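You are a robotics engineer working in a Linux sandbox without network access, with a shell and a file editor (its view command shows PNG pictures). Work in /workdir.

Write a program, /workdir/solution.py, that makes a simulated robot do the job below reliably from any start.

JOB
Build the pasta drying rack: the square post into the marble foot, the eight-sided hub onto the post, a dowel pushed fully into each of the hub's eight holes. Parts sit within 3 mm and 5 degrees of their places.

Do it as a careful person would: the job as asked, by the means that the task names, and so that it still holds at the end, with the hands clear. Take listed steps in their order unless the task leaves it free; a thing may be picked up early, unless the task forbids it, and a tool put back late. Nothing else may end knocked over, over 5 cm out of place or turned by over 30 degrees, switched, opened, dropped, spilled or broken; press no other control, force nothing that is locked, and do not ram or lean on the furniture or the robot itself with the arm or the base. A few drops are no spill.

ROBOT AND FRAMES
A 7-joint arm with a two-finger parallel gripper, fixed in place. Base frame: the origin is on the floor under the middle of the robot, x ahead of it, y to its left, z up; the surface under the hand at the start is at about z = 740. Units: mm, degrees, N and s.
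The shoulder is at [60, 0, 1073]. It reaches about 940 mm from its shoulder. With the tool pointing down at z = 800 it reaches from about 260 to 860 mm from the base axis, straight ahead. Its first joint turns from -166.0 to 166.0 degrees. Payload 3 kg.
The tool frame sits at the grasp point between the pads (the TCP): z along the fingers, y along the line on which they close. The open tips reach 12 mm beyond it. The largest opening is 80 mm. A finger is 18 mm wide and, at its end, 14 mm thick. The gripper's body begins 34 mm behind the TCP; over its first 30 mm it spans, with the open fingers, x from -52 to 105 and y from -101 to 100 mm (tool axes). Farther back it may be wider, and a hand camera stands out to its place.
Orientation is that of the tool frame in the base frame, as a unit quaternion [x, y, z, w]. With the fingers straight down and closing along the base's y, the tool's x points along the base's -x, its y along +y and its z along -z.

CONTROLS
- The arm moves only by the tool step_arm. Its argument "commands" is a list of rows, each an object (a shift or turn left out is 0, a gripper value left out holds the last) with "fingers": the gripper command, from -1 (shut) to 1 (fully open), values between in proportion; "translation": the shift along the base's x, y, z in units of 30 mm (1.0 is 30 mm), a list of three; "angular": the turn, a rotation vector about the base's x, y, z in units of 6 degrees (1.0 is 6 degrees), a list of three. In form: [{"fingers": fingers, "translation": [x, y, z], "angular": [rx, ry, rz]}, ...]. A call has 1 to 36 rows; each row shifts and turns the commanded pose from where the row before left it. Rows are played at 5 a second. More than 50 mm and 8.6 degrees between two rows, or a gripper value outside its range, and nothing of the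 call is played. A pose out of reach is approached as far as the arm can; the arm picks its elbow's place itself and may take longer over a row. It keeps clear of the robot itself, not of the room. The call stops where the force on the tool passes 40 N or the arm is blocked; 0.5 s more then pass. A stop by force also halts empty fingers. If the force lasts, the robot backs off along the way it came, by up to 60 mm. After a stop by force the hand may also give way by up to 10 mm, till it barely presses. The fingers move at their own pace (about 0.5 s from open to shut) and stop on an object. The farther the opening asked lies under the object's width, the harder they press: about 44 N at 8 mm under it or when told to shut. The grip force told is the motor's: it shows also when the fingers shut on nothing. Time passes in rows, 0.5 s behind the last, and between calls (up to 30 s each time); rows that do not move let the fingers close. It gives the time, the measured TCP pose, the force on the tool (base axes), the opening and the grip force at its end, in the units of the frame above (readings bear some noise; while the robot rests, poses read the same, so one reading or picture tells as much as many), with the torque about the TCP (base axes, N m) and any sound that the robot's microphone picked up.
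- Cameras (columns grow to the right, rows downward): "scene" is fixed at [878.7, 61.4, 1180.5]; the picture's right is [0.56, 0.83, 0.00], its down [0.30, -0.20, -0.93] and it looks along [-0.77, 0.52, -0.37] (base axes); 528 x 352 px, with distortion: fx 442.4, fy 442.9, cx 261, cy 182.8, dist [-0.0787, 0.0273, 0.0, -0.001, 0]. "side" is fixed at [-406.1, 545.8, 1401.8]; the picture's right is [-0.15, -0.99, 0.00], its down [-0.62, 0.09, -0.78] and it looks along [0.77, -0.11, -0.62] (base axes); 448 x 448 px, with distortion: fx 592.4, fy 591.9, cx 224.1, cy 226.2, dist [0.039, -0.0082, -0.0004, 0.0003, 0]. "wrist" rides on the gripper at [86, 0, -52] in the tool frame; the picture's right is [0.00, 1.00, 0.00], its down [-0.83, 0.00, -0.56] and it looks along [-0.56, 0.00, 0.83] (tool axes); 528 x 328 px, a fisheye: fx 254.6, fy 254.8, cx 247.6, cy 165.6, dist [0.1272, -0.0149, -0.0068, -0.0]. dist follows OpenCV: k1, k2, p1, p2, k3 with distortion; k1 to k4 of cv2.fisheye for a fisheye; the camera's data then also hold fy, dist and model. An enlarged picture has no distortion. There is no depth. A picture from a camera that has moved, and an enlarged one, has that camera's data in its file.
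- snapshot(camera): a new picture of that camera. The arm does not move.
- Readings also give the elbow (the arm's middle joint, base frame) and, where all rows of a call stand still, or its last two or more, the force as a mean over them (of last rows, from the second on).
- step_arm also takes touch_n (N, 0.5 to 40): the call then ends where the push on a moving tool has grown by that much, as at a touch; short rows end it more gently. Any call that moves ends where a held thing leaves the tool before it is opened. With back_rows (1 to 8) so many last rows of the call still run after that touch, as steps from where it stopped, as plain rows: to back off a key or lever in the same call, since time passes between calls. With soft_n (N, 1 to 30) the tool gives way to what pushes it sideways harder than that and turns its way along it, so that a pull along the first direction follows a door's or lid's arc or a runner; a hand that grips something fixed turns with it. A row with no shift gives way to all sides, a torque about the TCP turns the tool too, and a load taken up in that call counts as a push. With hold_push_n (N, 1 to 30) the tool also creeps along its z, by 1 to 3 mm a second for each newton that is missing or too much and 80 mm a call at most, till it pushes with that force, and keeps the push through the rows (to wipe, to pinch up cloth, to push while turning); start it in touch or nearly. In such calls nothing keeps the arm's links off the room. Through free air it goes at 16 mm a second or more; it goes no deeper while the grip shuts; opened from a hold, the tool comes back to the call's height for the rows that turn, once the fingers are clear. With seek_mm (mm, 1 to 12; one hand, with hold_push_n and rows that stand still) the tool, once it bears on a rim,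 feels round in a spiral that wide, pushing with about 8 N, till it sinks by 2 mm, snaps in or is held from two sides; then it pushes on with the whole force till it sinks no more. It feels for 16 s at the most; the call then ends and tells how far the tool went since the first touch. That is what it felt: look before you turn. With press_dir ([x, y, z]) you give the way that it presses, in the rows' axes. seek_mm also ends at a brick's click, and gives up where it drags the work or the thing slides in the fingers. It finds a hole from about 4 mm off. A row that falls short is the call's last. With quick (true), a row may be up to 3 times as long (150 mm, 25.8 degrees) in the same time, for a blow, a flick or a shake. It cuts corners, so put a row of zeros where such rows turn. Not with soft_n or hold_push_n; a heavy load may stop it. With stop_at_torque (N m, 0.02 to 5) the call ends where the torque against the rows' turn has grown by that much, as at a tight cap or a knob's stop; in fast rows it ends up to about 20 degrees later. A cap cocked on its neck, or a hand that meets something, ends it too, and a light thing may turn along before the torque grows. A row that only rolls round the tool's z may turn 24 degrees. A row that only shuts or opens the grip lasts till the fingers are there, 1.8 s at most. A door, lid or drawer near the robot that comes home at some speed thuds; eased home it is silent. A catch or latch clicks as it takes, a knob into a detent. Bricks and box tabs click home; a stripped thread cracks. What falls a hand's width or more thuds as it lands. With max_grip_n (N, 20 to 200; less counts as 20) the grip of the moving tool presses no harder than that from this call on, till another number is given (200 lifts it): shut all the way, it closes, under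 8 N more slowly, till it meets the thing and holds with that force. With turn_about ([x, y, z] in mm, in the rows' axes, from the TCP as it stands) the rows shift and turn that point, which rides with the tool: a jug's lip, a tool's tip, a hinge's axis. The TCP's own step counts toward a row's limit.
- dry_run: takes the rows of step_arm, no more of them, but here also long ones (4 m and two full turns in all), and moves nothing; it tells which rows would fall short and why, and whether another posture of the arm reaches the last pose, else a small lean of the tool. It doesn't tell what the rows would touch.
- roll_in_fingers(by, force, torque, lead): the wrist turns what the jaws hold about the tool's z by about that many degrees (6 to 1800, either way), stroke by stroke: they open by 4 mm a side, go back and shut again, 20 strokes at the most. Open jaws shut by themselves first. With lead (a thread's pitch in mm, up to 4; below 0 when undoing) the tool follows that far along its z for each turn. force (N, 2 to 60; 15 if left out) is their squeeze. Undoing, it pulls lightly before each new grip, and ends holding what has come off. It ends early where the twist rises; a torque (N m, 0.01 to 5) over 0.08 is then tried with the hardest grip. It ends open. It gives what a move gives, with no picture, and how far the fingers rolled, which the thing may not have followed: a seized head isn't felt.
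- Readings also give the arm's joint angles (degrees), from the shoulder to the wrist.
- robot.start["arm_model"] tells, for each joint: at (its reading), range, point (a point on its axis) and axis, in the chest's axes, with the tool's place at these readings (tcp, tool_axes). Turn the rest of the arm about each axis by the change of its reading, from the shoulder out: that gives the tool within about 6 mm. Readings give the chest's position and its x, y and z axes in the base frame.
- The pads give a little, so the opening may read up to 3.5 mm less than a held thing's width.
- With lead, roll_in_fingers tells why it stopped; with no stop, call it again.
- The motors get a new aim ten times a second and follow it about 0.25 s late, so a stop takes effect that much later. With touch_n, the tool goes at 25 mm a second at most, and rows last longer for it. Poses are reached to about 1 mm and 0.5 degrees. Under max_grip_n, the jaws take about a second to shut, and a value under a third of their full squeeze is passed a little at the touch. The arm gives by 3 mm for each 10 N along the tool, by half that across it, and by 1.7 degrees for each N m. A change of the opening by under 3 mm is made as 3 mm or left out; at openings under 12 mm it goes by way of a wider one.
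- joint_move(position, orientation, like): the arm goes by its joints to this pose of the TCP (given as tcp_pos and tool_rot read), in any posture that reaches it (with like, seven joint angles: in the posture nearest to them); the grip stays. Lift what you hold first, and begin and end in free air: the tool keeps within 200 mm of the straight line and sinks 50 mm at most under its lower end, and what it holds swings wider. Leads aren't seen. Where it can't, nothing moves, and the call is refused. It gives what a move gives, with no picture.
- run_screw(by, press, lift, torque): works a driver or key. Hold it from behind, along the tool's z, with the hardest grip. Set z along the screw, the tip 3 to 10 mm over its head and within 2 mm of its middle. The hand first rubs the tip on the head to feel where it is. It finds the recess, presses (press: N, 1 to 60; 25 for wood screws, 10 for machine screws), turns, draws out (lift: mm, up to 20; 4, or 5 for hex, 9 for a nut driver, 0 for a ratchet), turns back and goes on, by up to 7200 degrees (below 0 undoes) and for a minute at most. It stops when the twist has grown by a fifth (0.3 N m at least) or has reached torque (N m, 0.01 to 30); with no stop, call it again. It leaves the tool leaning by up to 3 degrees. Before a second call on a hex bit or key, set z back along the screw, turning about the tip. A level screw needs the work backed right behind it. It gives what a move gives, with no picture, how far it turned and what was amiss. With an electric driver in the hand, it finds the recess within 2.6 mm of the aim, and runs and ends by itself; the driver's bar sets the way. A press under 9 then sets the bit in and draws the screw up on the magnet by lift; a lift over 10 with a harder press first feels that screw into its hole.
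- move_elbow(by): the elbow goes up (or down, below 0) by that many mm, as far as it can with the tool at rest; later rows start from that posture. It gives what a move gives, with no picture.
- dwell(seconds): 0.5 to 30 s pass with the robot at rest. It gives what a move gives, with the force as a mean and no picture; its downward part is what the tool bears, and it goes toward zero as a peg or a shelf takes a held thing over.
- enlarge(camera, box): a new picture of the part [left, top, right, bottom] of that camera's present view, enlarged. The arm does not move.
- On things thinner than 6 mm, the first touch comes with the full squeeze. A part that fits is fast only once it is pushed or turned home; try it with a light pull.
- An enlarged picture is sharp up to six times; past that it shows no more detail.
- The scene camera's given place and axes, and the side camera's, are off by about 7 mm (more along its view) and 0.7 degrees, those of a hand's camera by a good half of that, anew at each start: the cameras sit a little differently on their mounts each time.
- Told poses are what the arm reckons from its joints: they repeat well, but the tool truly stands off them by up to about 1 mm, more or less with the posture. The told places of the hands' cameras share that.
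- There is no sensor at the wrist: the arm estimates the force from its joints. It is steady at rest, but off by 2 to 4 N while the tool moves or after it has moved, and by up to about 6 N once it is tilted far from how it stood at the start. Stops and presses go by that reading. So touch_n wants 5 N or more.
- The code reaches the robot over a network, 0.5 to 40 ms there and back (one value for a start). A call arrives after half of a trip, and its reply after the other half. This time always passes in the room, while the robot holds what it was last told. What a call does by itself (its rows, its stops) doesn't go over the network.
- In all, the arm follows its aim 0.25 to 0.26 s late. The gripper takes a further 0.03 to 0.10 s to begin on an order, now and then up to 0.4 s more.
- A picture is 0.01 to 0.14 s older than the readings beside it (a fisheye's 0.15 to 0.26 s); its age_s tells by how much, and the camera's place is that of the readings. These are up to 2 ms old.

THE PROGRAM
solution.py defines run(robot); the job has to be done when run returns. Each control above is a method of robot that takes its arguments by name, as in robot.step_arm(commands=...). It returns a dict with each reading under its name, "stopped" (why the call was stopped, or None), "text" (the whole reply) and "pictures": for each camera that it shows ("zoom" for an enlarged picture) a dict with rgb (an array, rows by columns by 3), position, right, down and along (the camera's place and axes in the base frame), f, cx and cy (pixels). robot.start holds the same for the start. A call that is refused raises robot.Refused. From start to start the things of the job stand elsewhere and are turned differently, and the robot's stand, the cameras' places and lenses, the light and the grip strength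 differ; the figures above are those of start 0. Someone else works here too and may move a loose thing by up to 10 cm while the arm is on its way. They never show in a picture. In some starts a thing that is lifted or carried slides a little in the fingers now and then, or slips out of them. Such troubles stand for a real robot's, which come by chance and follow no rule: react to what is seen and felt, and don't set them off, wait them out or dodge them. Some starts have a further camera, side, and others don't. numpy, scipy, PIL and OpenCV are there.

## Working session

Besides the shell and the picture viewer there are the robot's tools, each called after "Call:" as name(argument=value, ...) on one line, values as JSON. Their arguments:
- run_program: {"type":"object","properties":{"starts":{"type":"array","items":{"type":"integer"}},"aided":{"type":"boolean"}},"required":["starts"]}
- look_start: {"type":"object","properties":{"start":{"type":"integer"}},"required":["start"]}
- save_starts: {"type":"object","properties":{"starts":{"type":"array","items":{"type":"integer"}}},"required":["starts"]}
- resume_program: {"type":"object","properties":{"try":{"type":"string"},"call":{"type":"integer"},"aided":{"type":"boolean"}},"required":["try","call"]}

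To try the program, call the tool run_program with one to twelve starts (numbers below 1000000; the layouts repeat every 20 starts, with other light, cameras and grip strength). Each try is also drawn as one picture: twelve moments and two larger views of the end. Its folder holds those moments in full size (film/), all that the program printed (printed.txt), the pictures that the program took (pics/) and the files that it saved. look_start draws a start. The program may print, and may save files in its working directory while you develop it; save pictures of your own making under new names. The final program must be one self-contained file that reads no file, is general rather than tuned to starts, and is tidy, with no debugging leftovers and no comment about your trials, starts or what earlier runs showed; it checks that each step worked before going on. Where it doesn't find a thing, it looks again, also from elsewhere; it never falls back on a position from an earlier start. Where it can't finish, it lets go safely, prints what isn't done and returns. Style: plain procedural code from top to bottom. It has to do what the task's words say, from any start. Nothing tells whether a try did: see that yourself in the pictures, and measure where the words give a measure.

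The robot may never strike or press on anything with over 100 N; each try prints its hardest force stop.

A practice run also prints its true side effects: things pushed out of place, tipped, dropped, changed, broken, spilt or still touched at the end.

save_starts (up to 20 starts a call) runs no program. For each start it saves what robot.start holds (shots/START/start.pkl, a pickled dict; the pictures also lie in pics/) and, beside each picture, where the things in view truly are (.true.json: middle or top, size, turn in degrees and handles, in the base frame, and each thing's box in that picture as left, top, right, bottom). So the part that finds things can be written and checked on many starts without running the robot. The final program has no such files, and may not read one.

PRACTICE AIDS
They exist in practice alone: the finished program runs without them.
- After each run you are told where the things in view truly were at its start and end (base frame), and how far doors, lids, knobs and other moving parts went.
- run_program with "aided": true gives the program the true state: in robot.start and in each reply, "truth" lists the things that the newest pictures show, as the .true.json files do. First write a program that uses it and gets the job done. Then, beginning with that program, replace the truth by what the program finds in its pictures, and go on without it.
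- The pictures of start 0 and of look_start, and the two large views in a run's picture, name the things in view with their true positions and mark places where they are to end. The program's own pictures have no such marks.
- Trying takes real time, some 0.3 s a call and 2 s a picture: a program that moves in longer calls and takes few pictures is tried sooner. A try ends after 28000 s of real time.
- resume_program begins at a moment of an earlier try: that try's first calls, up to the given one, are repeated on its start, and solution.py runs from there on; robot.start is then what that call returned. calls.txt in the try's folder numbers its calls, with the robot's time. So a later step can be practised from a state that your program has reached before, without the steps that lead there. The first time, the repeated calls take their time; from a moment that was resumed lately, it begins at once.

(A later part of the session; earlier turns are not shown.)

```bash
cd /workdir; cat src/10_head.py src/20_arm.py src/30_vision.py
```

```text
"""Builds the pasta drying rack: the post into the foot, the hub onto the post, eight dowels into the hub.

The hand camera finds every part and measures it by fitting its edges. Poses are 4 x 4 matrices in the
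base frame; lengths are in mm and angles in degrees.
"""
from contextlib import suppress
from copy import copy
from itertools import product
from types import SimpleNamespace

import cv2
import numpy as np
from scipy.optimize import least_squares
from scipy.spatial.transform import Rotation

X, Y, Z = np.eye(3)
TABLE = 740.0

# The parts. Foot and hub have their origin in the middle of their underside; post and dowel have it in
# their middle and lie along their z.
FOOT_RADIUS, MARBLE_TOP, COLLAR_TOP = 80.0, 30.0, 55.0
COLLAR_HALF, SOCKET_HALF, SOCKET_DEPTH = 21.0, 12.2, 49.0
POST_HALF, POST_LENGTH = 12.0, 240.0
HUB_HALF, HUB_UNDERSIDE, HUB_TOP, HUB_SOCKET = 40.0, 28.0, 52.0, 28.0
HOLE_HEIGHT, HOLE_RADIUS, HOLE_DEPTH = 40.0, 6.15, 22.0
KNOB_RADIUS, KNOB_TOP = 13.0, 78.0
DOWEL_RADIUS, DOWEL_LENGTH, DOWEL_ON_REST = 6.0, 160.0, 18.0
POST_TOP = COLLAR_TOP - SOCKET_DEPTH + POST_LENGTH
HUB_ON_POST = POST_TOP - HUB_SOCKET

# The arm: from shoulder to wrist when stretched, and where the wrist lies from the TCP.
ARM_LENGTH, WRIST_BEHIND, WRIST_ASIDE = 719.4, 207.2, 88.0

# The hand as boxes in the tool frame, each by two corners, and one finger from its pad's face.
HAND = np.array([[[-20, -97, -44], [20, 97, -34]], [[-24, -103, -80], [24, 103, -42]],
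                 [[-31, -92, -107], [31, 92, -70]], [[-88, -46, -150], [88, 46, -107]],
                 [[-53, -17, -84], [-30, 17, -46]], [[20, -10, -107], [85, 10, -62]],
                 [[75, -14, -84], [99, 14, -48]], [[99, -14, -78], [111, 14, -56]]], float)
FINGER = np.array([[[-9, 0, -10], [9, 14, 12]], [[-10, 9, -22], [10, 20, -6]], [[-11, 13, -35], [11, 27, -22]]], float)

# With the TCP this high above the table, the hand swings clear over the finished rack.
FREE_HEIGHT = 400.0

# With the foot farther than this from the shoulder, the hub's far holes are out of reach.
FOOT_REACH = 744.0


class Trouble(Exception):
    """A step that can't be finished."""


class NoWay(Trouble):
    """A place that the arm can't get to."""


# ---------------------------------------------------------------- geometry

def unit(v):
    v = np.asarray(v, float)
    return v / np.maximum(np.linalg.norm(v, axis=-1, keepdims=True), 1e-12)


def level(v):
    """The level direction of a vector."""
    return unit([v[0], v[1], 0.0])


def heading(angle):
    return np.array([np.cos(np.radians(angle)), np.sin(np.radians(angle)), 0.0])


def azimuth(v):
    return np.degrees(np.arctan2(v[1], v[0]))


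def wrap(angle, period=360.0):
    return (angle + period / 2) % period - period / 2


def angle_between(a, b):
    return np.degrees(np.arccos(np.clip(unit(a) @ unit(b), -1, 1)))


def turn(rotvec):
    return Rotation.from_rotvec(np.array(rotvec, float), degrees=True).as_matrix()


def rotvec(R):
    return Rotation.from_matrix(R).as_rotvec(degrees=True)


def axes(z, x):
    """The rotation with this z axis, and an x axis as near to the given one as can be."""
    z = unit(z)
    x = unit(x - z * (x @ z))
    return np.column_stack([x, np.cross(z, x), z])


def pose(p=(0, 0, 0), R=None):
    T = np.eye(4)
    T[:3, 3] = p
    if R is not None:
        T[:3, :3] = R
    return T


def upright(p, yaw):
    return pose(p, turn(Z * yaw))


def inverse(T):
    return pose(-T[:3, :3].T @ T[:3, 3], T[:3, :3].T)


def place(T, points):
    return np.asarray(points, float) @ T[:3, :3].T + T[:3, 3]


def shifted(T, d):
    return pose(T[:3, 3] + d, T[:3, :3])


def turned(T, by, about):
    R = turn(by)
    return pose(about + R @ (T[:3, 3] - about), R @ T[:3, :3])


def difference(A, B):
    """The shift and the turn that lead from pose A to pose B."""
    return B[:3, 3] - A[:3, 3], rotvec(B[:3, :3] @ A[:3, :3].T)


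def blend(A, B, t):
    d, w = difference(A, B)
    return pose(A[:3, 3] + t * d, turn(t * w) @ A[:3, :3])


def distance_to_segment(points, a, b):
    t = np.clip((points - a) @ (b - a) / max((b - a) @ (b - a), 1e-9), 0, 1)
    return np.linalg.norm(points - a - t[..., None] * (b - a), axis=-1)


def ends(T, length):
    return place(T, [-Z * length / 2, Z * length / 2])


def apart(A, B):
    return np.linalg.norm(A[:3, 3] - B[:3, 3])


def ends_apart(A, B, length=DOWEL_LENGTH):
    """How far the ends of a bar at pose A lie from those at pose B, whichever way round."""
    return min(np.linalg.norm(ends(A, length) - ends(B, length)[::way], axis=1).max() for way in (1, -1))


def backed(T, distance):
    return T @ pose(-Z * distance)


def in_socket(foot, quarter=0):
    """The pose of the post standing in the foot; its z points down."""
    return foot @ pose(Z * (POST_TOP - POST_LENGTH / 2), axes(-Z, heading(90 * quarter)))


def on_post(post, quarter=0):
    """The pose of the hub sitting on the standing post."""
    return upright(ends(post, POST_LENGTH)[0] - Z * HUB_SOCKET, azimuth(post[:3, 0]) + 90 * quarter)


def tipped_hub(spot, tilt, side):
    """The pose of a hub that lies over this spot of the table on a lower edge, with its knob toward the side."""
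    R = turn(Z * side) @ turn(Y * tilt)
    return pose(spot - (R @ Z * HOLE_HEIGHT) * [1, 1, 0] - (R @ [HUB_HALF, 0, HUB_UNDERSIDE]) * Z, R)


def in_hole(hub, hole, depth=HOLE_DEPTH, roll=0.0):
    """The pose of a dowel that is so deep in this hole; its z points outward, and its x up but for the roll."""
    out = heading(45 * hole)
    return hub @ pose(Z * HOLE_HEIGHT + out * (HUB_HALF - depth + DOWEL_LENGTH / 2), axes(out, Z) @ turn(Z * roll))


def mouth_of(hub, hole):
    return place(hub, Z * HOLE_HEIGHT + heading(45 * hole) * HUB_HALF)


def depth_in(hub, hole, dowel):
    return HUB_HALF - place(inverse(hub) @ dowel, -Z * DOWEL_LENGTH / 2) @ heading(45 * hole)


# ---------------------------------------------------------------- the arm's joints

def chain(arm, joints):
    """The tool's pose at these joint angles, with a point on each joint's axis and that axis."""
    T, points, directions = np.eye(4), [], []
    for point, axis, change in zip(arm.points, arm.axes, np.radians(joints - arm.zero)):
        points.append(T[:3, :3] @ point + T[:3, 3])
        directions.append(T[:3, :3] @ axis)
        R = cv2.Rodrigues(axis * change)[0]
        T = T @ pose(point - R @ point, R)
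    return T @ arm.tool, np.array(points), np.array(directions)


def toward_robot(arm, T):
    return level(arm.points[0] - T[:3, 3])


def distance_out(arm, T):
    return np.linalg.norm((T[:3, 3] - arm.points[0])[:2])


def stretch_left(arm, T):
    """By how much the arm could still be stretched at this pose."""
    to_shoulder = arm.points[0] - place(T, -Z * WRIST_BEHIND)
    along = to_shoulder @ T[:3, 2]
    return ARM_LENGTH - np.hypot(np.linalg.norm(to_shoulder - along * T[:3, 2]) - WRIST_ASIDE, along)


def joint_room(arm, joints):
    return np.minimum(joints - arm.range[:, 0], arm.range[:, 1] - joints).min()


def solve(arm, T, seed):
    """Joint angles near the seed that reach the pose with the elbow up, or None."""
    if stretch_left(arm, T) < 0:
        return None
    joints = np.array(seed, float)
    low, high = arm.range[:, 0] + 3, arm.range[:, 1] - 3
    low[3] = max(low[3], 28)
    for count in range(40):
        now, points, directions = chain(arm, joints)
        d, w = difference(now, T)
        if count > 5 and np.linalg.norm(d) < 0.5 and np.linalg.norm(w) < 0.2:
            return joints
        J = np.vstack([np.cross(directions, now[:3, 3] - points).T / 300, directions.T])
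        wish = np.maximum(low + 15 - joints, 0) - np.maximum(joints - high + 15, 0)
        wish[2] -= 0.2 * joints[2]
        free = np.ones(7)
        for _ in range(2):
            pinv = (J * free).T @ np.linalg.inv(J * free @ J.T + 3e-4 * np.eye(6))
            step = pinv @ np.r_[np.degrees(d / 300), w] + (count < 5) * (np.eye(7) - pinv @ J) @ (wish * free)
            free = free * ((joints > low) | (step > 0)) * ((joints < high) | (step < 0))
        joints = np.clip(joints + step * min(1, 20 / max(abs(step).max(), 1e-9)), low, high)
    return None


def postures(arm, T):
    """The different postures that reach the pose."""
    side = azimuth(place(T, -Z * WRIST_BEHIND) - arm.points[0])
    found = []
    for wrist in (0,) if T[2, 2] < -0.6 else (0, 75, -75, 135, -135):
        seed = np.array([side, 20, 0, 100, wrist, 55, 0.0])
        now = chain(arm, seed)[0]
        aligned = turn(unit(np.cross(now[:3, 2], T[:3, 2])) * angle_between(now[:3, 2], T[:3, 2])) @ now[:3, 0]
        for roll in -azimuth(T[:3, :3].T @ aligned) + np.array([0, -360, 360]):
            if arm.range[6, 0] - 45 < roll < arm.range[6, 1] + 45:
                joints = solve(arm, T, np.r_[seed[:6], roll])
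                if joints is not None and all(abs(joints - other).max() > 25 for other in found):
                    found.append(joints)
    return found


# ---------------------------------------------------------------- moving

def connect(robot):
    """All that the program keeps in mind about the robot."""
    start, model = robot.start, robot.start["arm_model"]
    chest = pose(start["chest position"], np.array(start["chest axes"]).T)
    arm = SimpleNamespace(
        robot=robot, zero=np.array(model["at"]), range=np.array(model["range"]),
        points=place(chest, model["point"]), axes=unit(np.array(model["axis"]) @ chest[:3, :3].T),
        tool=chest @ pose(model["tcp"], axes(model["tool_axes"][2], np.array(model["tool_axes"][0]))),
        lens=make_view(start["pictures"]["wrist"]), mount_error=np.eye(4), calibrated=False, load=None)
    note(arm, start)
    arm.aim = arm.tcp
    arm.mount = inverse(arm.tcp) @ arm.lens.told
    return arm


def note(arm, reply):
    """Takes in a call's readings. Gives why the call was stopped, or None."""
    arm.tcp = pose(reply["tcp_pos"], Rotation.from_quat(reply["tool_rot"]).as_matrix())
    arm.joints = np.array(reply["joint angles"])
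    arm.force = np.array(reply.get("mean force") or reply["wrist_force"])
    arm.opening = reply["opening"]
    if reply.get("stopped"):
        arm.aim = arm.tcp
    if arm.load and arm.opening < arm.load.part.width - 5:
        lost, arm.load, arm.aim = arm.load, None, arm.tcp
        raise Trouble(f"the {lost.part.name} slipped out of the fingers")
    return reply.get("stopped")


def straight(A, B, step=40.0):
    d, w = difference(A, B)
    count = int(max(1, np.ceil(np.linalg.norm(d) / step), np.ceil(np.linalg.norm(w) / min(8.0, step / 2))))
    return [blend(A, B, (i + 1) / count) for i in range(count)]


def glide(arm, T, step=30.0, **options):
    """Moves straight to the pose, by step mm a row, and comes to rest. Gives why it was stopped, or None."""
    path = straight(arm.aim, T, step) + [T, T]
    for first in range(0, len(path), 36):
        rows = []
        for P in path[first:first + 36]:
            d, w = difference(arm.aim, P)
            rows.append({"translation": (d / 30).round(7).tolist(), "angular": (w / 6).round(7).tolist()})
            arm.aim = P
        stopped = note(arm, arm.robot.step_arm(commands=rows, **options))
        if stopped:
            return stopped
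    return None


def move(arm, T, step=30.0, **options):
    """Glides through free air, and checks that the hand gets there."""
    stopped = glide(arm, T, step, **options)
    if stopped:
        raise Trouble(f"the hand was stopped on its way ({stopped})")
    if apart(arm.tcp, T) > 8:
        arm.aim = arm.tcp
        raise NoWay("the hand didn't get where it should")


def steer(arm, wanted, step=3.0):
    """Goes through poses that lie close together, taking half of the miss at each off on the way to the next."""
    was = arm.aim
    for T in wanted:
        move(arm, T @ inverse(was) @ blend(arm.aim, was @ inverse(arm.tcp) @ arm.aim, 0.5), step)
        was = T


def jump(arm, T, joints, halvings=2):
    """Goes by the joints to a pose in free air; if that is refused, by way of the posture halfway there."""
    try:
        reply = arm.robot.joint_move(
            position=T[:3, 3].tolist(), orientation=Rotation.from_matrix(T[:3, :3]).as_quat().tolist(),
            like=joints.tolist())
    except arm.robot.Refused as refusal:
        if not halvings:
            raise NoWay(f"the arm can't swing there ({refusal})")
        halfway = (arm.joints + joints) / 2
        via = chain(arm, halfway)[0]
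        jump(arm, shifted(via, Z * max(T[2, 3] - via[2, 3], 0)), halfway, halvings - 1)
        return jump(arm, T, joints, halvings - 1)
    stopped = note(arm, reply)
    arm.aim = arm.tcp
    if stopped:
        raise Trouble(f"the arm was stopped on its way ({stopped})")


def press_down(arm, force, rows, goal=None):
    """Presses down with the force (N) for so many rows. In the first two the hand turns and shifts to the goal."""
    d, w = difference(arm.tcp, arm.tcp if goal is None else goal)
    half = {"translation": (d * [1, 1, 0] / 60).tolist(), "angular": (w / 12).tolist()}
    note(arm, arm.robot.step_arm(commands=[half] * 2 + [{}] * (rows - 2), hold_push_n=float(np.clip(force, 1, 30)),
                                 press_dir=[0, 0, -1]))
    arm.aim = arm.tcp


def ease_off(arm, free):
    """Raises the hand's aim till the upward force is back near the free one (N)."""
    for _ in range(8):
        if arm.force[2] - free < 3:
            break
        glide(arm, shifted(arm.aim, Z * np.clip(0.3 * (arm.force[2] - free), 1.5, 6)), 3)
    arm.aim = arm.tcp


def set_fingers(arm, opening):
    held, arm.load = arm.load, None
    note(arm, arm.robot.step_arm(commands=[{"fingers": opening / 40 - 1}, {}, {}]))
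    if held:
        arm.aim = arm.tcp


# ---------------------------------------------------------------- the hand camera

def finger_boxes(opening):
    finger = FINGER + Y * opening / 2
    return np.sort(np.concatenate([finger, finger * [1, -1, 1]]), axis=1)


def from_hand(arm, view, tcp):
    """The view as the camera has it with the hand at this pose, past the fingers and what they hold."""
    view = copy(view)
    view.tcp, view.camera = tcp, tcp @ arm.mount @ arm.mount_error
    view.boxes = finger_boxes(arm.opening) + [[-1, 0, -1], [1, 0, 1]]
    if arm.load:
        view.beads = beads_at(arm.load.part, tcp @ arm.load.held) + [0, 0, 0, 1.5]
    return view


def hand_view(arm, picture):
    view = make_view(picture)
    return from_hand(arm, view, view.told @ inverse(arm.mount))


def wide_view(arm):
    return hand_view(arm, arm.robot.snapshot(camera="wrist")["pictures"]["wrist"])


def close_view(arm, points, border):
    """An enlarged picture of these points with a border (mm) round them, or None if they are out of view."""
    lens = from_hand(arm, arm.lens, arm.tcp)
    pixels = project(lens, points)
    pad = border * lens.focal[0] / np.linalg.norm(points - lens.camera[:3, 3], axis=1)[:, None]
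    wide = np.linalg.norm((pixels - lens.centre) / lens.focal, axis=1) < 0.95
< truncated lines 408-567 >
...""
    half = np.array([POST_HALF, POST_HALF, POST_LENGTH / 2])
    edges = []
    for i, j, k, count, rounding in ((0, 1, 2, 80, 1.2), (0, 2, 1, 12, 3.0), (1, 2, 0, 12, 3.0)):
        for si, sj in ((1, 1), (1, -1), (-1, 1), (-1, -1)):
            if (si * eye[i] > half[i]) != (sj * eye[j] > half[j]):
                corner = np.zeros(3)
                corner[[i, j]] = si * (half[i] - rounding), sj * (half[j] - rounding)
                along = np.eye(3)[k]
                out = unit(np.cross(along, eye - corner))
                corner = corner + out * rounding * np.sign(out @ corner)
                edges.append(line_edge(corner - along * (half[k] - 2), corner + along * (half[k] - 2), count))
    return join(edges)


def lying_post_edges(eye):
    """The post with its x up. Its side lies in shadow, so the top face's edge shows better than the lower one."""
    edge = post_edges(eye)
    lower = (edge[0][:, 0] < 0) & (abs(edge[1][:, 2]) > 0.5)
    if not lower.any():
        return edge
    upper, half = np.array([1, np.sign(eye[1]), 0]) * (POST_HALF - 0.5), Z * (POST_LENGTH / 2 - 2)
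    kept = (abs(eye[1]) > 0.3 * eye[0]) & (np.arange(len(lower)) % 2 == 0)
    return join([line_edge(upper - half, upper + half, 80), pick(edge, ~lower | kept)])


def stand_edges(eye):
    """The foot's edges that show past the post standing in it, and the lower part of that post."""
    post = in_socket(np.eye(4))
    points, tangents = post_edges(place(inverse(post), eye))
    sides, foot = (place(post, points), tangents @ post[:3, :3].T), foot_edges(eye)
    return join([pick(foot, past_beads(eye, foot[0], beads_at(POST, post))),
                 pick(sides, abs(sides[0][:, 2] - COLLAR_TOP - 35) < 30)])


def dowel_edges(eye):
    """The outline of a dowel, whose ends are chamfered."""
    chamfer = 1.5
    half = DOWEL_LENGTH / 2
    toward, across = level(eye), np.cross(Z, level(eye))
    lean = min(DOWEL_RADIUS / np.hypot(eye[0], eye[1]), 0.9)
    edges = []
    for s in (1, -1):
        side = DOWEL_RADIUS * (lean * toward + s * np.sqrt(1 - lean ** 2) * across)
        edges.append(line_edge(side - Z * (half - 2), side + Z * (half - 2), 80))
        height = s * eye[2] - half
        inset = 0 if abs(height) < np.hypot(eye[0], eye[1]) else chamfer
        rim = circle_edge(Z * s * (half - inset), toward, across, DOWEL_RADIUS - chamfer + inset, 40)
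        edges.append(pick(rim, rim[2] @ toward * np.sign(height) < -0.3))
    return join(edges)


def spoke_edges(eye):
    """The outline of a dowel as far as it stands out of the hub."""
    edge = dowel_edges(eye)
    return pick(edge, edge[0][:, 2] > 2 * HOLE_DEPTH - DOWEL_LENGTH / 2)


def end_edges(model):
    """Of a bar's edges, those that run across it."""
    def edges(eye):
        edge = model(eye)
        return pick(edge, abs(edge[1][:, 2]) < 0.5)
    return edges


# ---------------------------------------------------------------- fitting edges

def expected_edges(view, model, T):
    """The model's edge points that the view should show: in the base frame, in pixels, and their normals."""
    eye = view.camera[:3, 3]
    points, tangents = model(place(inverse(T), eye))
    points, tangents = place(T, points), tangents @ T[:3, :3].T
    pixels = project(view, points)
    shown = in_picture(view, pixels) & unblocked(view, points)
    normals = unit(project(view, points + 0.1 * tangents) - pixels)[:, ::-1] * [1, -1]
    return points[shown], pixels[shown], normals[shown]


def match_edges(view, model, T, reach):
    """Looks for the strongest edge within reach (mm) of each expected edge point."""
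    points, pixels, normals = expected_edges(view, model, T)
    if len(points) == 0:
        return None
    scale = view.focal[0] / np.linalg.norm(points - view.camera[:3, 3], axis=1)
    span = np.maximum(reach * scale, 2.0)[:, None]
    steps = np.arange(-np.ceil(span.max()) - 1, np.ceil(span.max()) + 1.1, 0.5)
    line = pixels[:, None] + normals[:, None] * steps[:, None]
    sideways = (normals[:, ::-1] * [1, -1])[:, None]
    profile = sum(sample(view.smooth, line + k * sideways) for k in (-1.5, 0, 1.5)) / 3
    slope = np.linalg.norm(profile[:, 2:] - profile[:, :-2], axis=2)
    steps = steps[1:-1]
    peaks = (slope[:, 1:-1] >= slope[:, :-2]) & (slope[:, 1:-1] > slope[:, 2:]) & (abs(steps[1:-1]) <= span)
    weight = np.sqrt(slope[:, 1:-1]) * peaks * np.exp(-0.5 * (steps[1:-1] / span) ** 2)
    best = weight.argmax(1) + 1
    a, b, c = (slope[np.arange(len(points)), best + k] for k in (-1, 0, 1))
    offset = steps[best] + 0.5 * np.clip(0.5 * (a - c) / np.minimum(a - 2 * b + c, -1e-6), -1, 1)
    found = (weight.max(1) > 0) & (b > 3.0)
    return SimpleNamespace(view=view, points=points, normals=normals, scale=scale, offset=offset, found=found,
                           pixels=pixels + offset[:, None] * normals)


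def fit(views, model, start, shift_sd, turn_sd, reaches=(3.0, 2.0, 1.2, 0.7, 0.5), pivot=(0, 0, 0)):
    """The pose near start at which the model's edges lie on the pictures' edges, and the share that do.

    shift_sd and turn_sd tell how far it may differ from start along and about the part's own axes.
    """
    sd = np.r_[np.broadcast_to(shift_sd, 3), np.broadcast_to(turn_sd, 3)].astype(float)
    pivot = np.array(pivot, float)

    def moved(x):
        return start @ pose(x[:3] + pivot, turn(x[3:])) @ pose(-pivot)

    x = np.zeros(6)
    for reach in reaches:
        matches = [m for m in (match_edges(v, model, moved(x), reach) for v in views) if m]
        if sum(m.found.sum() for m in matches) < 12:
            return start, 0.0
        local = [place(inverse(moved(x)), m.points[m.found]) for m in matches]
        noise = np.concatenate([np.maximum(0.35, 0.2 * reach * m.scale[m.found]) for m in matches])

        def misses(x):
            T = moved(x)
            return np.concatenate([((project(m.view, place(T, p)) - m.pixels[m.found]) * m.normals[m.found]).sum(1)
                                   for m, p in zip(matches, local)]) / noise

        for _ in range(4):
            r = misses(x)
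            J = np.column_stack([(misses(x + 0.01 * e) - r) / 0.01 for e in np.eye(6)])
            w = 0.1 / (1 + (r / 2) ** 2) ** 2
            x = x - np.linalg.solve(J.T @ (J * w[:, None]) + np.diag(sd ** -2), J.T @ (w * r) + x / sd ** 2)
    return moved(x), agreement(views, model, moved(x), 0.3 * len(views))


def agreement(views, model, T, tolerance=0.3, fewest=30):
    """The share of the expected edge points that have an edge within the tolerance (mm, or 0.7 pixels)."""
    matches = [m for m in (match_edges(v, model, T, 3 * tolerance) for v in views) if m]
    hits = sum((m.found & (abs(m.offset) < np.maximum(0.7, tolerance * m.scale))).sum() for m in matches)
    return hits / max(sum(len(m.points) for m in matches), fewest)


def level_grid(reach, step):
    ticks = np.arange(-reach, reach + 0.1, step)
    return np.array([(a, b, 0) for a in ticks for b in ticks])


def edge_field(view, T, step):
    """Which way and how much the picture's colour changes, blurred to suit a search round T by steps (mm)."""
    blur = max(0.9, 0.6 * step * view.focal[0] / apart(T, view.camera))
    soft = cv2.GaussianBlur(np.sqrt(view.rgb + 10), (0, 0), blur)
    dx, dy = (cv2.Sobel(soft, -1, *d, scale=blur / 8) for d in ((1, 0), (0, 1)))
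    return np.dstack([(dx * dx).sum(2), (dx * dy).sum(2), (dy * dy).sum(2)])


def edge_scores(view, field, points, normals, shifts):
    """For each shift of the points, how clearly the picture has edges there with these normals (0 to 1)."""
    if len(points) < 4:
        return np.zeros(len(shifts))
    pixels = project(view, points + shifts[:, None])
    g, (nx, ny) = sample(field, pixels), normals.T
    across = g[..., 0] * nx ** 2 + 2 * g[..., 1] * nx * ny + g[..., 2] * ny ** 2
    total = g[..., 0] + g[..., 2] + 1e-9
    clear = (across / total) ** 4 * np.sqrt(total / (total + 0.3)) * in_picture(view, pixels, 1)
    return clear.sum(1) / max(len(points), 15)


def best_shift(view, model, guesses, shifts, step):
    """Tries each guessed pose with each shift. Gives the one whose edges match the picture best."""
    field = edge_field(view, guesses[0], step)
    best, best_score = guesses[0], 0.0
    for T in guesses:
        points, _, normals = expected_edges(view, model, T)
        scores = edge_scores(view, field, points[::2], normals[::2], shifts)
        if scores.max() > best_score:
            best, best_score = shifted(T, shifts[scores.argmax()]), scores.max()
    return best


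def best_fit(view, model, guesses, shifts, step, *fit_options):
    """Fits from each guessed pose with its best shift. Gives the best of these fits."""
    starts = [best_shift(view, model, [T], shifts, step) for T in guesses]
    return max((fit([view], model, T, *fit_options) for T in starts), key=lambda result: result[1])


def darkness(view, part, T, shifts=np.zeros((1, 3))):
    """For each shift of a bar, the share of its ends' points that have a dark gap just inside them instead of wood."""
    points = expected_edges(view, end_edges(part.edges), T)[0]
    if len(points) == 0:
        return np.zeros(len(shifts))
    inward = np.sign((T[:3, 3] - points) @ T[:3, 2])[:, None] * T[:3, 2]
    shades = [sample(view.smooth, project(view, points + inward * d + shifts[:, None])).mean(2) for d in (2, 14, 26)]
    return (3 * shades[0] < np.max(shades, axis=0)).mean(1)


def slide_to_ends(views, part, T, slides):
    """Slides a bar along its length to where its ends show best and its sides stop."""
    along = T[:3, 2]
    shifts, scores = slides[:, None] * along, -0.1 * abs(slides) / abs(slides).max()
    for view in views:
        field = edge_field(view, T, 1.0)
        points, _, normals = expected_edges(view, end_edges(part.edges), T)
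        scores = scores + edge_scores(view, field, points, normals, shifts) - darkness(view, part, T, shifts)
        points, _, normals = expected_edges(view, part.edges, T)
        z = (points - T[:3, 3]) @ along
        last = abs(abs(z) - part.length / 2 + 11) < 8
        beyond = points[last] + np.sign(z[last, None]) * along * 22
        scores = scores + 0.5 * (edge_scores(view, field, points[last], normals[last], shifts)
                                 - edge_scores(view, field, beyond, normals[last], shifts))
    return shifted(T, shifts[scores.argmax()])


def roughness(view, part, T):
    """The share of a bar's length on which its colour changes in steps, unlike smooth wood's."""
    points = np.linspace(*ends(T, part.length - 16), int(part.length / 2))
    points = points + unit(view.camera[:3, 3] - points) * part.width / 2
    pixels = project(view, points)
    shown = in_picture(view, pixels) & unblocked(view, points)
    shade = np.log(sample(view.smooth, pixels[None])[0].mean(1) + 15)
    steps = abs(np.diff(shade))[shown[1:] & shown[:-1]]
    return (steps > 0.1).sum() / max(len(steps), 10)


# ---------------------------------------------------------------- spotting parts

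MAP_STEP = 2.0


def top_map(view, middle, radius, z):
    """The picture laid onto the level plane at height z: its colours, where they are known, and the points."""
    ticks = np.arange(-radius, radius + 0.1, MAP_STEP)
    gx, gy = np.meshgrid(middle[0] + ticks, middle[1] + ticks)
    points = np.dstack([gx, gy, np.full_like(gx, z)])
    pixels = project(view, points)
    known = in_picture(view, pixels, 1)
    known[known] = unblocked(view, points[known])
    return sample(view.smooth, pixels), known, points


def strongest(score, count, spacing):
    """The cells of the highest separate peaks."""
    score = score.astype(np.float32)
    cells = []
    for _ in range(count):
        row, column = np.unravel_index(score.argmax(), score.shape)
        if score[row, column] <= 0:
            break
        cells.append((row, column))
        cv2.circle(score, (int(column), int(row)), int(spacing / MAP_STEP), 0, -1)
    return cells


def brown_spots(view, middle, radius, z, size):
    """The middles of the brown blobs of about this radius at height z, the clearest first."""
    colours, known, points = top_map(view, middle, radius, z)
    red, green, blue = np.log(colours + 12).transpose(2, 0, 1)
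    brown = (np.clip(np.minimum(red - green, 2 * (green - blue)), 0, 0.45) * known).astype(np.float32)
    blobs = (cv2.GaussianBlur(brown, (0, 0), 0.6 * size / MAP_STEP)
             - cv2.GaussianBlur(brown, (0, 0), 1.5 * size / MAP_STEP))
    return [points[cell] for cell in strongest(blobs - 0.03, 5, 60)]


def find_blocks(view, part, middle, radius, floor):
    """Poses of the brown blobs that look like the foot or the hub, the likeliest first."""
    size, height, period = (HUB_HALF, HUB_TOP, 45) if part is HUB else (COLLAR_HALF, 45.0, 90)
    found = []
    for point in brown_spots(view, middle, radius, floor + height, size):
        guesses = [upright(point - Z * height, yaw) for yaw in np.arange(0, period, 7.5)]
        T = best_shift(view, part.edges, guesses, level_grid(15, 2.5), 2.5)
        found.append(fit([view], part.edges, T, (10, 10, 6), (0.5, 0.5, 8)))
    return [T for T, quality in sorted(found, key=lambda item: -item[1]) if quality > 0.45]


def find_bars(view, middle, radius, z, length, width, count):
    """Poses of level, light wooden bars of about this size, the clearest first."""
    colours, known, points = top_map(view, middle, radius, z)
    if known.sum() < 100:
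        return []
    wood = ((colours[..., 0] - colours[..., 2]) / np.median(colours[known].mean(1))).astype(np.float32)
    side = wood.shape[0]
    flank, cells = int(round((0.75 * width + 5) / MAP_STEP)), int(length / MAP_STEP) | 1
    best, best_angle = np.zeros_like(wood), np.zeros_like(wood)
    for angle in np.arange(0, 180, 2.5):
        M = cv2.getRotationMatrix2D(((side - 1) / 2, (side - 1) / 2), angle, 1)
        valid = cv2.warpAffine(known.astype(np.float32), M, (side, side))
        patch = cv2.blur(cv2.warpAffine(wood, M, (side, side)), (3, max(1, int(width / 4)) | 1))
        ridge = patch - np.maximum(np.roll(patch, flank, 0), np.roll(patch, -flank, 0))
        ridge = valid * np.tanh(np.maximum(ridge, 0) / 0.25)
        beyond = cv2.blur(ridge, (7, 1))
        beyond = np.roll(beyond, cells // 2 + 5, 1) + np.roll(beyond, -(cells // 2 + 5), 1)
        score = cv2.blur(ridge, (cells, 1), borderType=cv2.BORDER_CONSTANT) - 0.2 * beyond
        score = cv2.warpAffine(score, M, (side, side), flags=cv2.INTER_LINEAR | cv2.WARP_INVERSE_MAP)
        best_angle[score > best] = angle
        best = np.maximum(best, score)
    bars = []
    while len(bars) < count and best.max() > 0.4:
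        cell = np.unravel_index(best.argmax(), best.shape)
        bars.append(pose(points[cell], axes(heading(best_angle[cell]), Z)))
        parallel = abs(wrap(best_angle - best_angle[cell], 180)) < 20
        best[(distance_to_segment(points, *ends(bars[-1], 1.3 * length)) < width) & parallel] = 0
    return bars
```

```bash
cd /workdir; sed -n 1,185p src/30_vision.py | tail -n +20
```

```text
def project(view, points):
    c = (np.asarray(points, float) - view.camera[:3, 3]) @ view.camera[:3, :3]
    if view.model == "fisheye":
        k = view.dist
        r = np.maximum(np.linalg.norm(c[..., :2], axis=-1, keepdims=True), 1e-9)
        t = np.minimum(np.arctan2(r, c[..., 2:]), 1.45)
        flat = c[..., :2] / r * t * (1 + t ** 2 * (k[0] + t ** 2 * (k[1] + t ** 2 * (k[2] + t ** 2 * k[3]))))
    else:
        flat = c[..., :2] / np.maximum(c[..., 2:], 1e-3)
    return flat * view.focal + view.centre


def in_picture(view, pixels, margin=3):
    return ((pixels > margin) & (pixels < view.size - 1 - margin)).all(-1)


def sample(image, pixels):
    pixels = np.clip(pixels, -1e4, 1e4).astype(np.float32)
    return cv2.remap(image, pixels[..., 0], pixels[..., 1], cv2.INTER_LINEAR, borderMode=cv2.BORDER_REPLICATE)


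def past_beads(eye, points, beads):
    """Which points the eye sees past the beads."""
    length = np.linalg.norm(points - eye, axis=1, keepdims=True)
    middles = beads[:, :3] - eye
    along = (points - eye) / length @ middles.T
    return ~(((middles ** 2).sum(1) - along ** 2 < beads[:, 3] ** 2) & (along > 0) & (along < length)).any(1)


def unblocked(view, points):
    """Which points the camera sees past the fingers and what they hold."""
    free = past_beads(view.camera[:3, 3], points, view.beads)
    eye = place(inverse(view.tcp), view.camera[:3, 3])
    rays = place(inverse(view.tcp), points) - eye
    for box in view.boxes:
        shares = (box - eye)[:, None] / np.where(abs(rays) < 1e-9, 1e-9, rays)
        free &= shares.min(0).max(1) > np.minimum(shares.max(0).min(1), 1)
    return free


# ---------------------------------------------------------------- the parts' edges

def line_edge(a, b, count):
    points = np.linspace(a, b, count + 2)[1:-1]
    return points, np.tile(unit(np.subtract(b, a)), (count, 1))


def polygon_edge(sides, half, z, count):
    """Points, tangents and outward normals of a level regular polygon."""
    normals = np.repeat([heading(360 * i / sides) for i in range(sides)], count, 0)
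    tangents = np.cross(Z, normals)
    along = np.tile(np.linspace(-0.8, 0.8, count), sides)[:, None] * half * np.tan(np.pi / sides)
    return normals * half + tangents * along + Z * z, tangents, normals


def circle_edge(middle, u, v, radius, count):
    a = np.arange(count)[:, None] * 2 * np.pi / count
    normals = np.cos(a) * u + np.sin(a) * v
    return middle + radius * normals, np.cos(a) * v - np.sin(a) * u, normals


def facing(eye, edge):
    """The cosine under which the eye sees the face at each point of an edge."""
    return (unit(eye - edge[0]) * edge[2]).sum(1)


def pick(edge, chosen):
    return edge[0][chosen], edge[1][chosen]


def join(edges):
    return np.vstack([e[0] for e in edges]), np.vstack([e[1] for e in edges])


def foot_edges(eye):
    top = polygon_edge(4, COLLAR_HALF - 0.25, COLLAR_TOP, 10)
    base = polygon_edge(4, COLLAR_HALF - 0.25, MARBLE_TOP, 5)
    rim = circle_edge(Z * (MARBLE_TOP - 1.0), X, Y, FOOT_RADIUS - 0.6, 48)
    return join([polygon_edge(4, SOCKET_HALF, COLLAR_TOP, 14), pick(top, facing(eye, top) < -0.05),
                 pick(base, facing(eye, base) > 0.15), pick(rim, facing(eye, rim) < -0.2)])


def hub_edges(eye):
    top = polygon_edge(8, HUB_HALF - 0.1, HUB_TOP - 0.1, 10)
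    under = polygon_edge(8, HUB_HALF - 0.1, HUB_UNDERSIDE + 0.3, 6)
    knob = np.array([[0, 0, z, KNOB_RADIUS + 3] for z in (HUB_TOP + 2, HUB_TOP + 10, KNOB_TOP - 8)])
    side = facing(eye, top)
    edges = [pick(top, ((side < -0.03) | (side > 0.25)) & past_beads(eye, top[0], knob)),
             pick(under, facing(eye, under) > 0.15), circle_edge(Z * KNOB_TOP, X, Y, KNOB_RADIUS - 3.0, 20)]
    for k in range(8):
        out = heading(45 * k)
        middle = out * HUB_HALF + Z * HOLE_HEIGHT
        if unit(eye - middle) @ out > 0.3:
            edges.append(circle_edge(middle, np.cross(Z, out), Z, HOLE_RADIUS, 14))
    return join(edges)


def fallen_hub_edges(eye):
    """The hub's edges with its knob's sides. From the side, only its near edges show."""
    edge, across = hub_edges(eye), np.cross(Z, level(eye)) * KNOB_RADIUS
    sides = [line_edge(s * across + Z * HUB_TOP, s * across + Z * (KNOB_TOP - 3), 12) for s in (1, -1)]
    return join([pick(edge, (edge[0] @ level(eye) > 0) | (edge[0][:, 2] < eye[2]))] + sides)


def collar_edges(eye):
    """The outline of the square collar under the hub, as far as it shows beneath the octagon."""
    bottom = polygon_edge(4, COLLAR_HALF, 0.0, 14)
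    edges = [pick(bottom, facing(eye, bottom) > 0.1)]
    for k in range(4):
        if (eye @ heading(90 * k) > COLLAR_HALF) != (eye @ heading(90 * k + 90) > COLLAR_HALF):
            corner = heading(90 * k + 45) * COLLAR_HALF * np.sqrt(2)
            edges.append(line_edge(corner, corner + Z * HUB_UNDERSIDE, 14))
    points, tangents = join(edges)
    crossing = points + (eye - points) * (HUB_UNDERSIDE - points[:, 2:]) / (eye[2] - points[:, 2:])
    return pick((points, tangents), np.linalg.norm(crossing[:, :2], axis=1) > 1.1 * HUB_HALF)


def post_edges(eye):
    """The outline of the post, whose edges are rounded."""
    half = np.array([POST_HALF, POST_HALF, POST_LENGTH / 2])
    edges = []
    for i, j, k, count, rounding in ((0, 1, 2, 80, 1.2), (0, 2, 1, 12, 3.0), (1, 2, 0, 12, 3.0)):
        for si, sj in ((1, 1), (1, -1), (-1, 1), (-1, -1)):
            if (si * eye[i] > half[i]) != (sj * eye[j] > half[j]):
                corner = np.zeros(3)
                corner[[i, j]] = si * (half[i] - rounding), sj * (half[j] - rounding)
                along = np.eye(3)[k]
                out = unit(np.cross(along, eye - corner))
                corner = corner + out * rounding * np.sign(out @ corner)
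                edges.append(line_edge(corner - along * (half[k] - 2), corner + along * (half[k] - 2), count))
    return join(edges)


def lying_post_edges(eye):
    """The post with its x up. Its side lies in shadow, so the top face's edge shows better than the lower one."""
    edge = post_edges(eye)
    lower = (edge[0][:, 0] < 0) & (abs(edge[1][:, 2]) > 0.5)
    if not lower.any():
        return edge
    upper, half = np.array([1, np.sign(eye[1]), 0]) * (POST_HALF - 0.5), Z * (POST_LENGTH / 2 - 2)
    kept = (abs(eye[1]) > 0.3 * eye[0]) & (np.arange(len(lower)) % 2 == 0)
    return join([line_edge(upper - half, upper + half, 80), pick(edge, ~lower | kept)])


def stand_edges(eye):
    """The foot's edges that show past the post standing in it, and the lower part of that post."""
    post = in_socket(np.eye(4))
    points, tangents = post_edges(place(inverse(post), eye))
    sides, foot = (place(post, points), tangents @ post[:3, :3].T), foot_edges(eye)
    return join([pick(foot, past_beads(eye, foot[0], beads_at(POST, post))),
                 pick(sides, abs(sides[0][:, 2] - COLLAR_TOP - 35) < 30)])


def dowel_edges(eye):
    """The outline of a dowel, whose ends are chamfered."""
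    chamfer = 1.5
    half = DOWEL_LENGTH / 2
    toward, across = level(eye), np.cross(Z, level(eye))
    lean = min(DOWEL_RADIUS / np.hypot(eye[0], eye[1]), 0.9)
    edges = []
    for s in (1, -1):
        side = DOWEL_RADIUS * (lean * toward + s * np.sqrt(1 - lean ** 2) * across)
        edges.append(line_edge(side - Z * (half - 2), side + Z * (half - 2), 80))
        height = s * eye[2] - half
```

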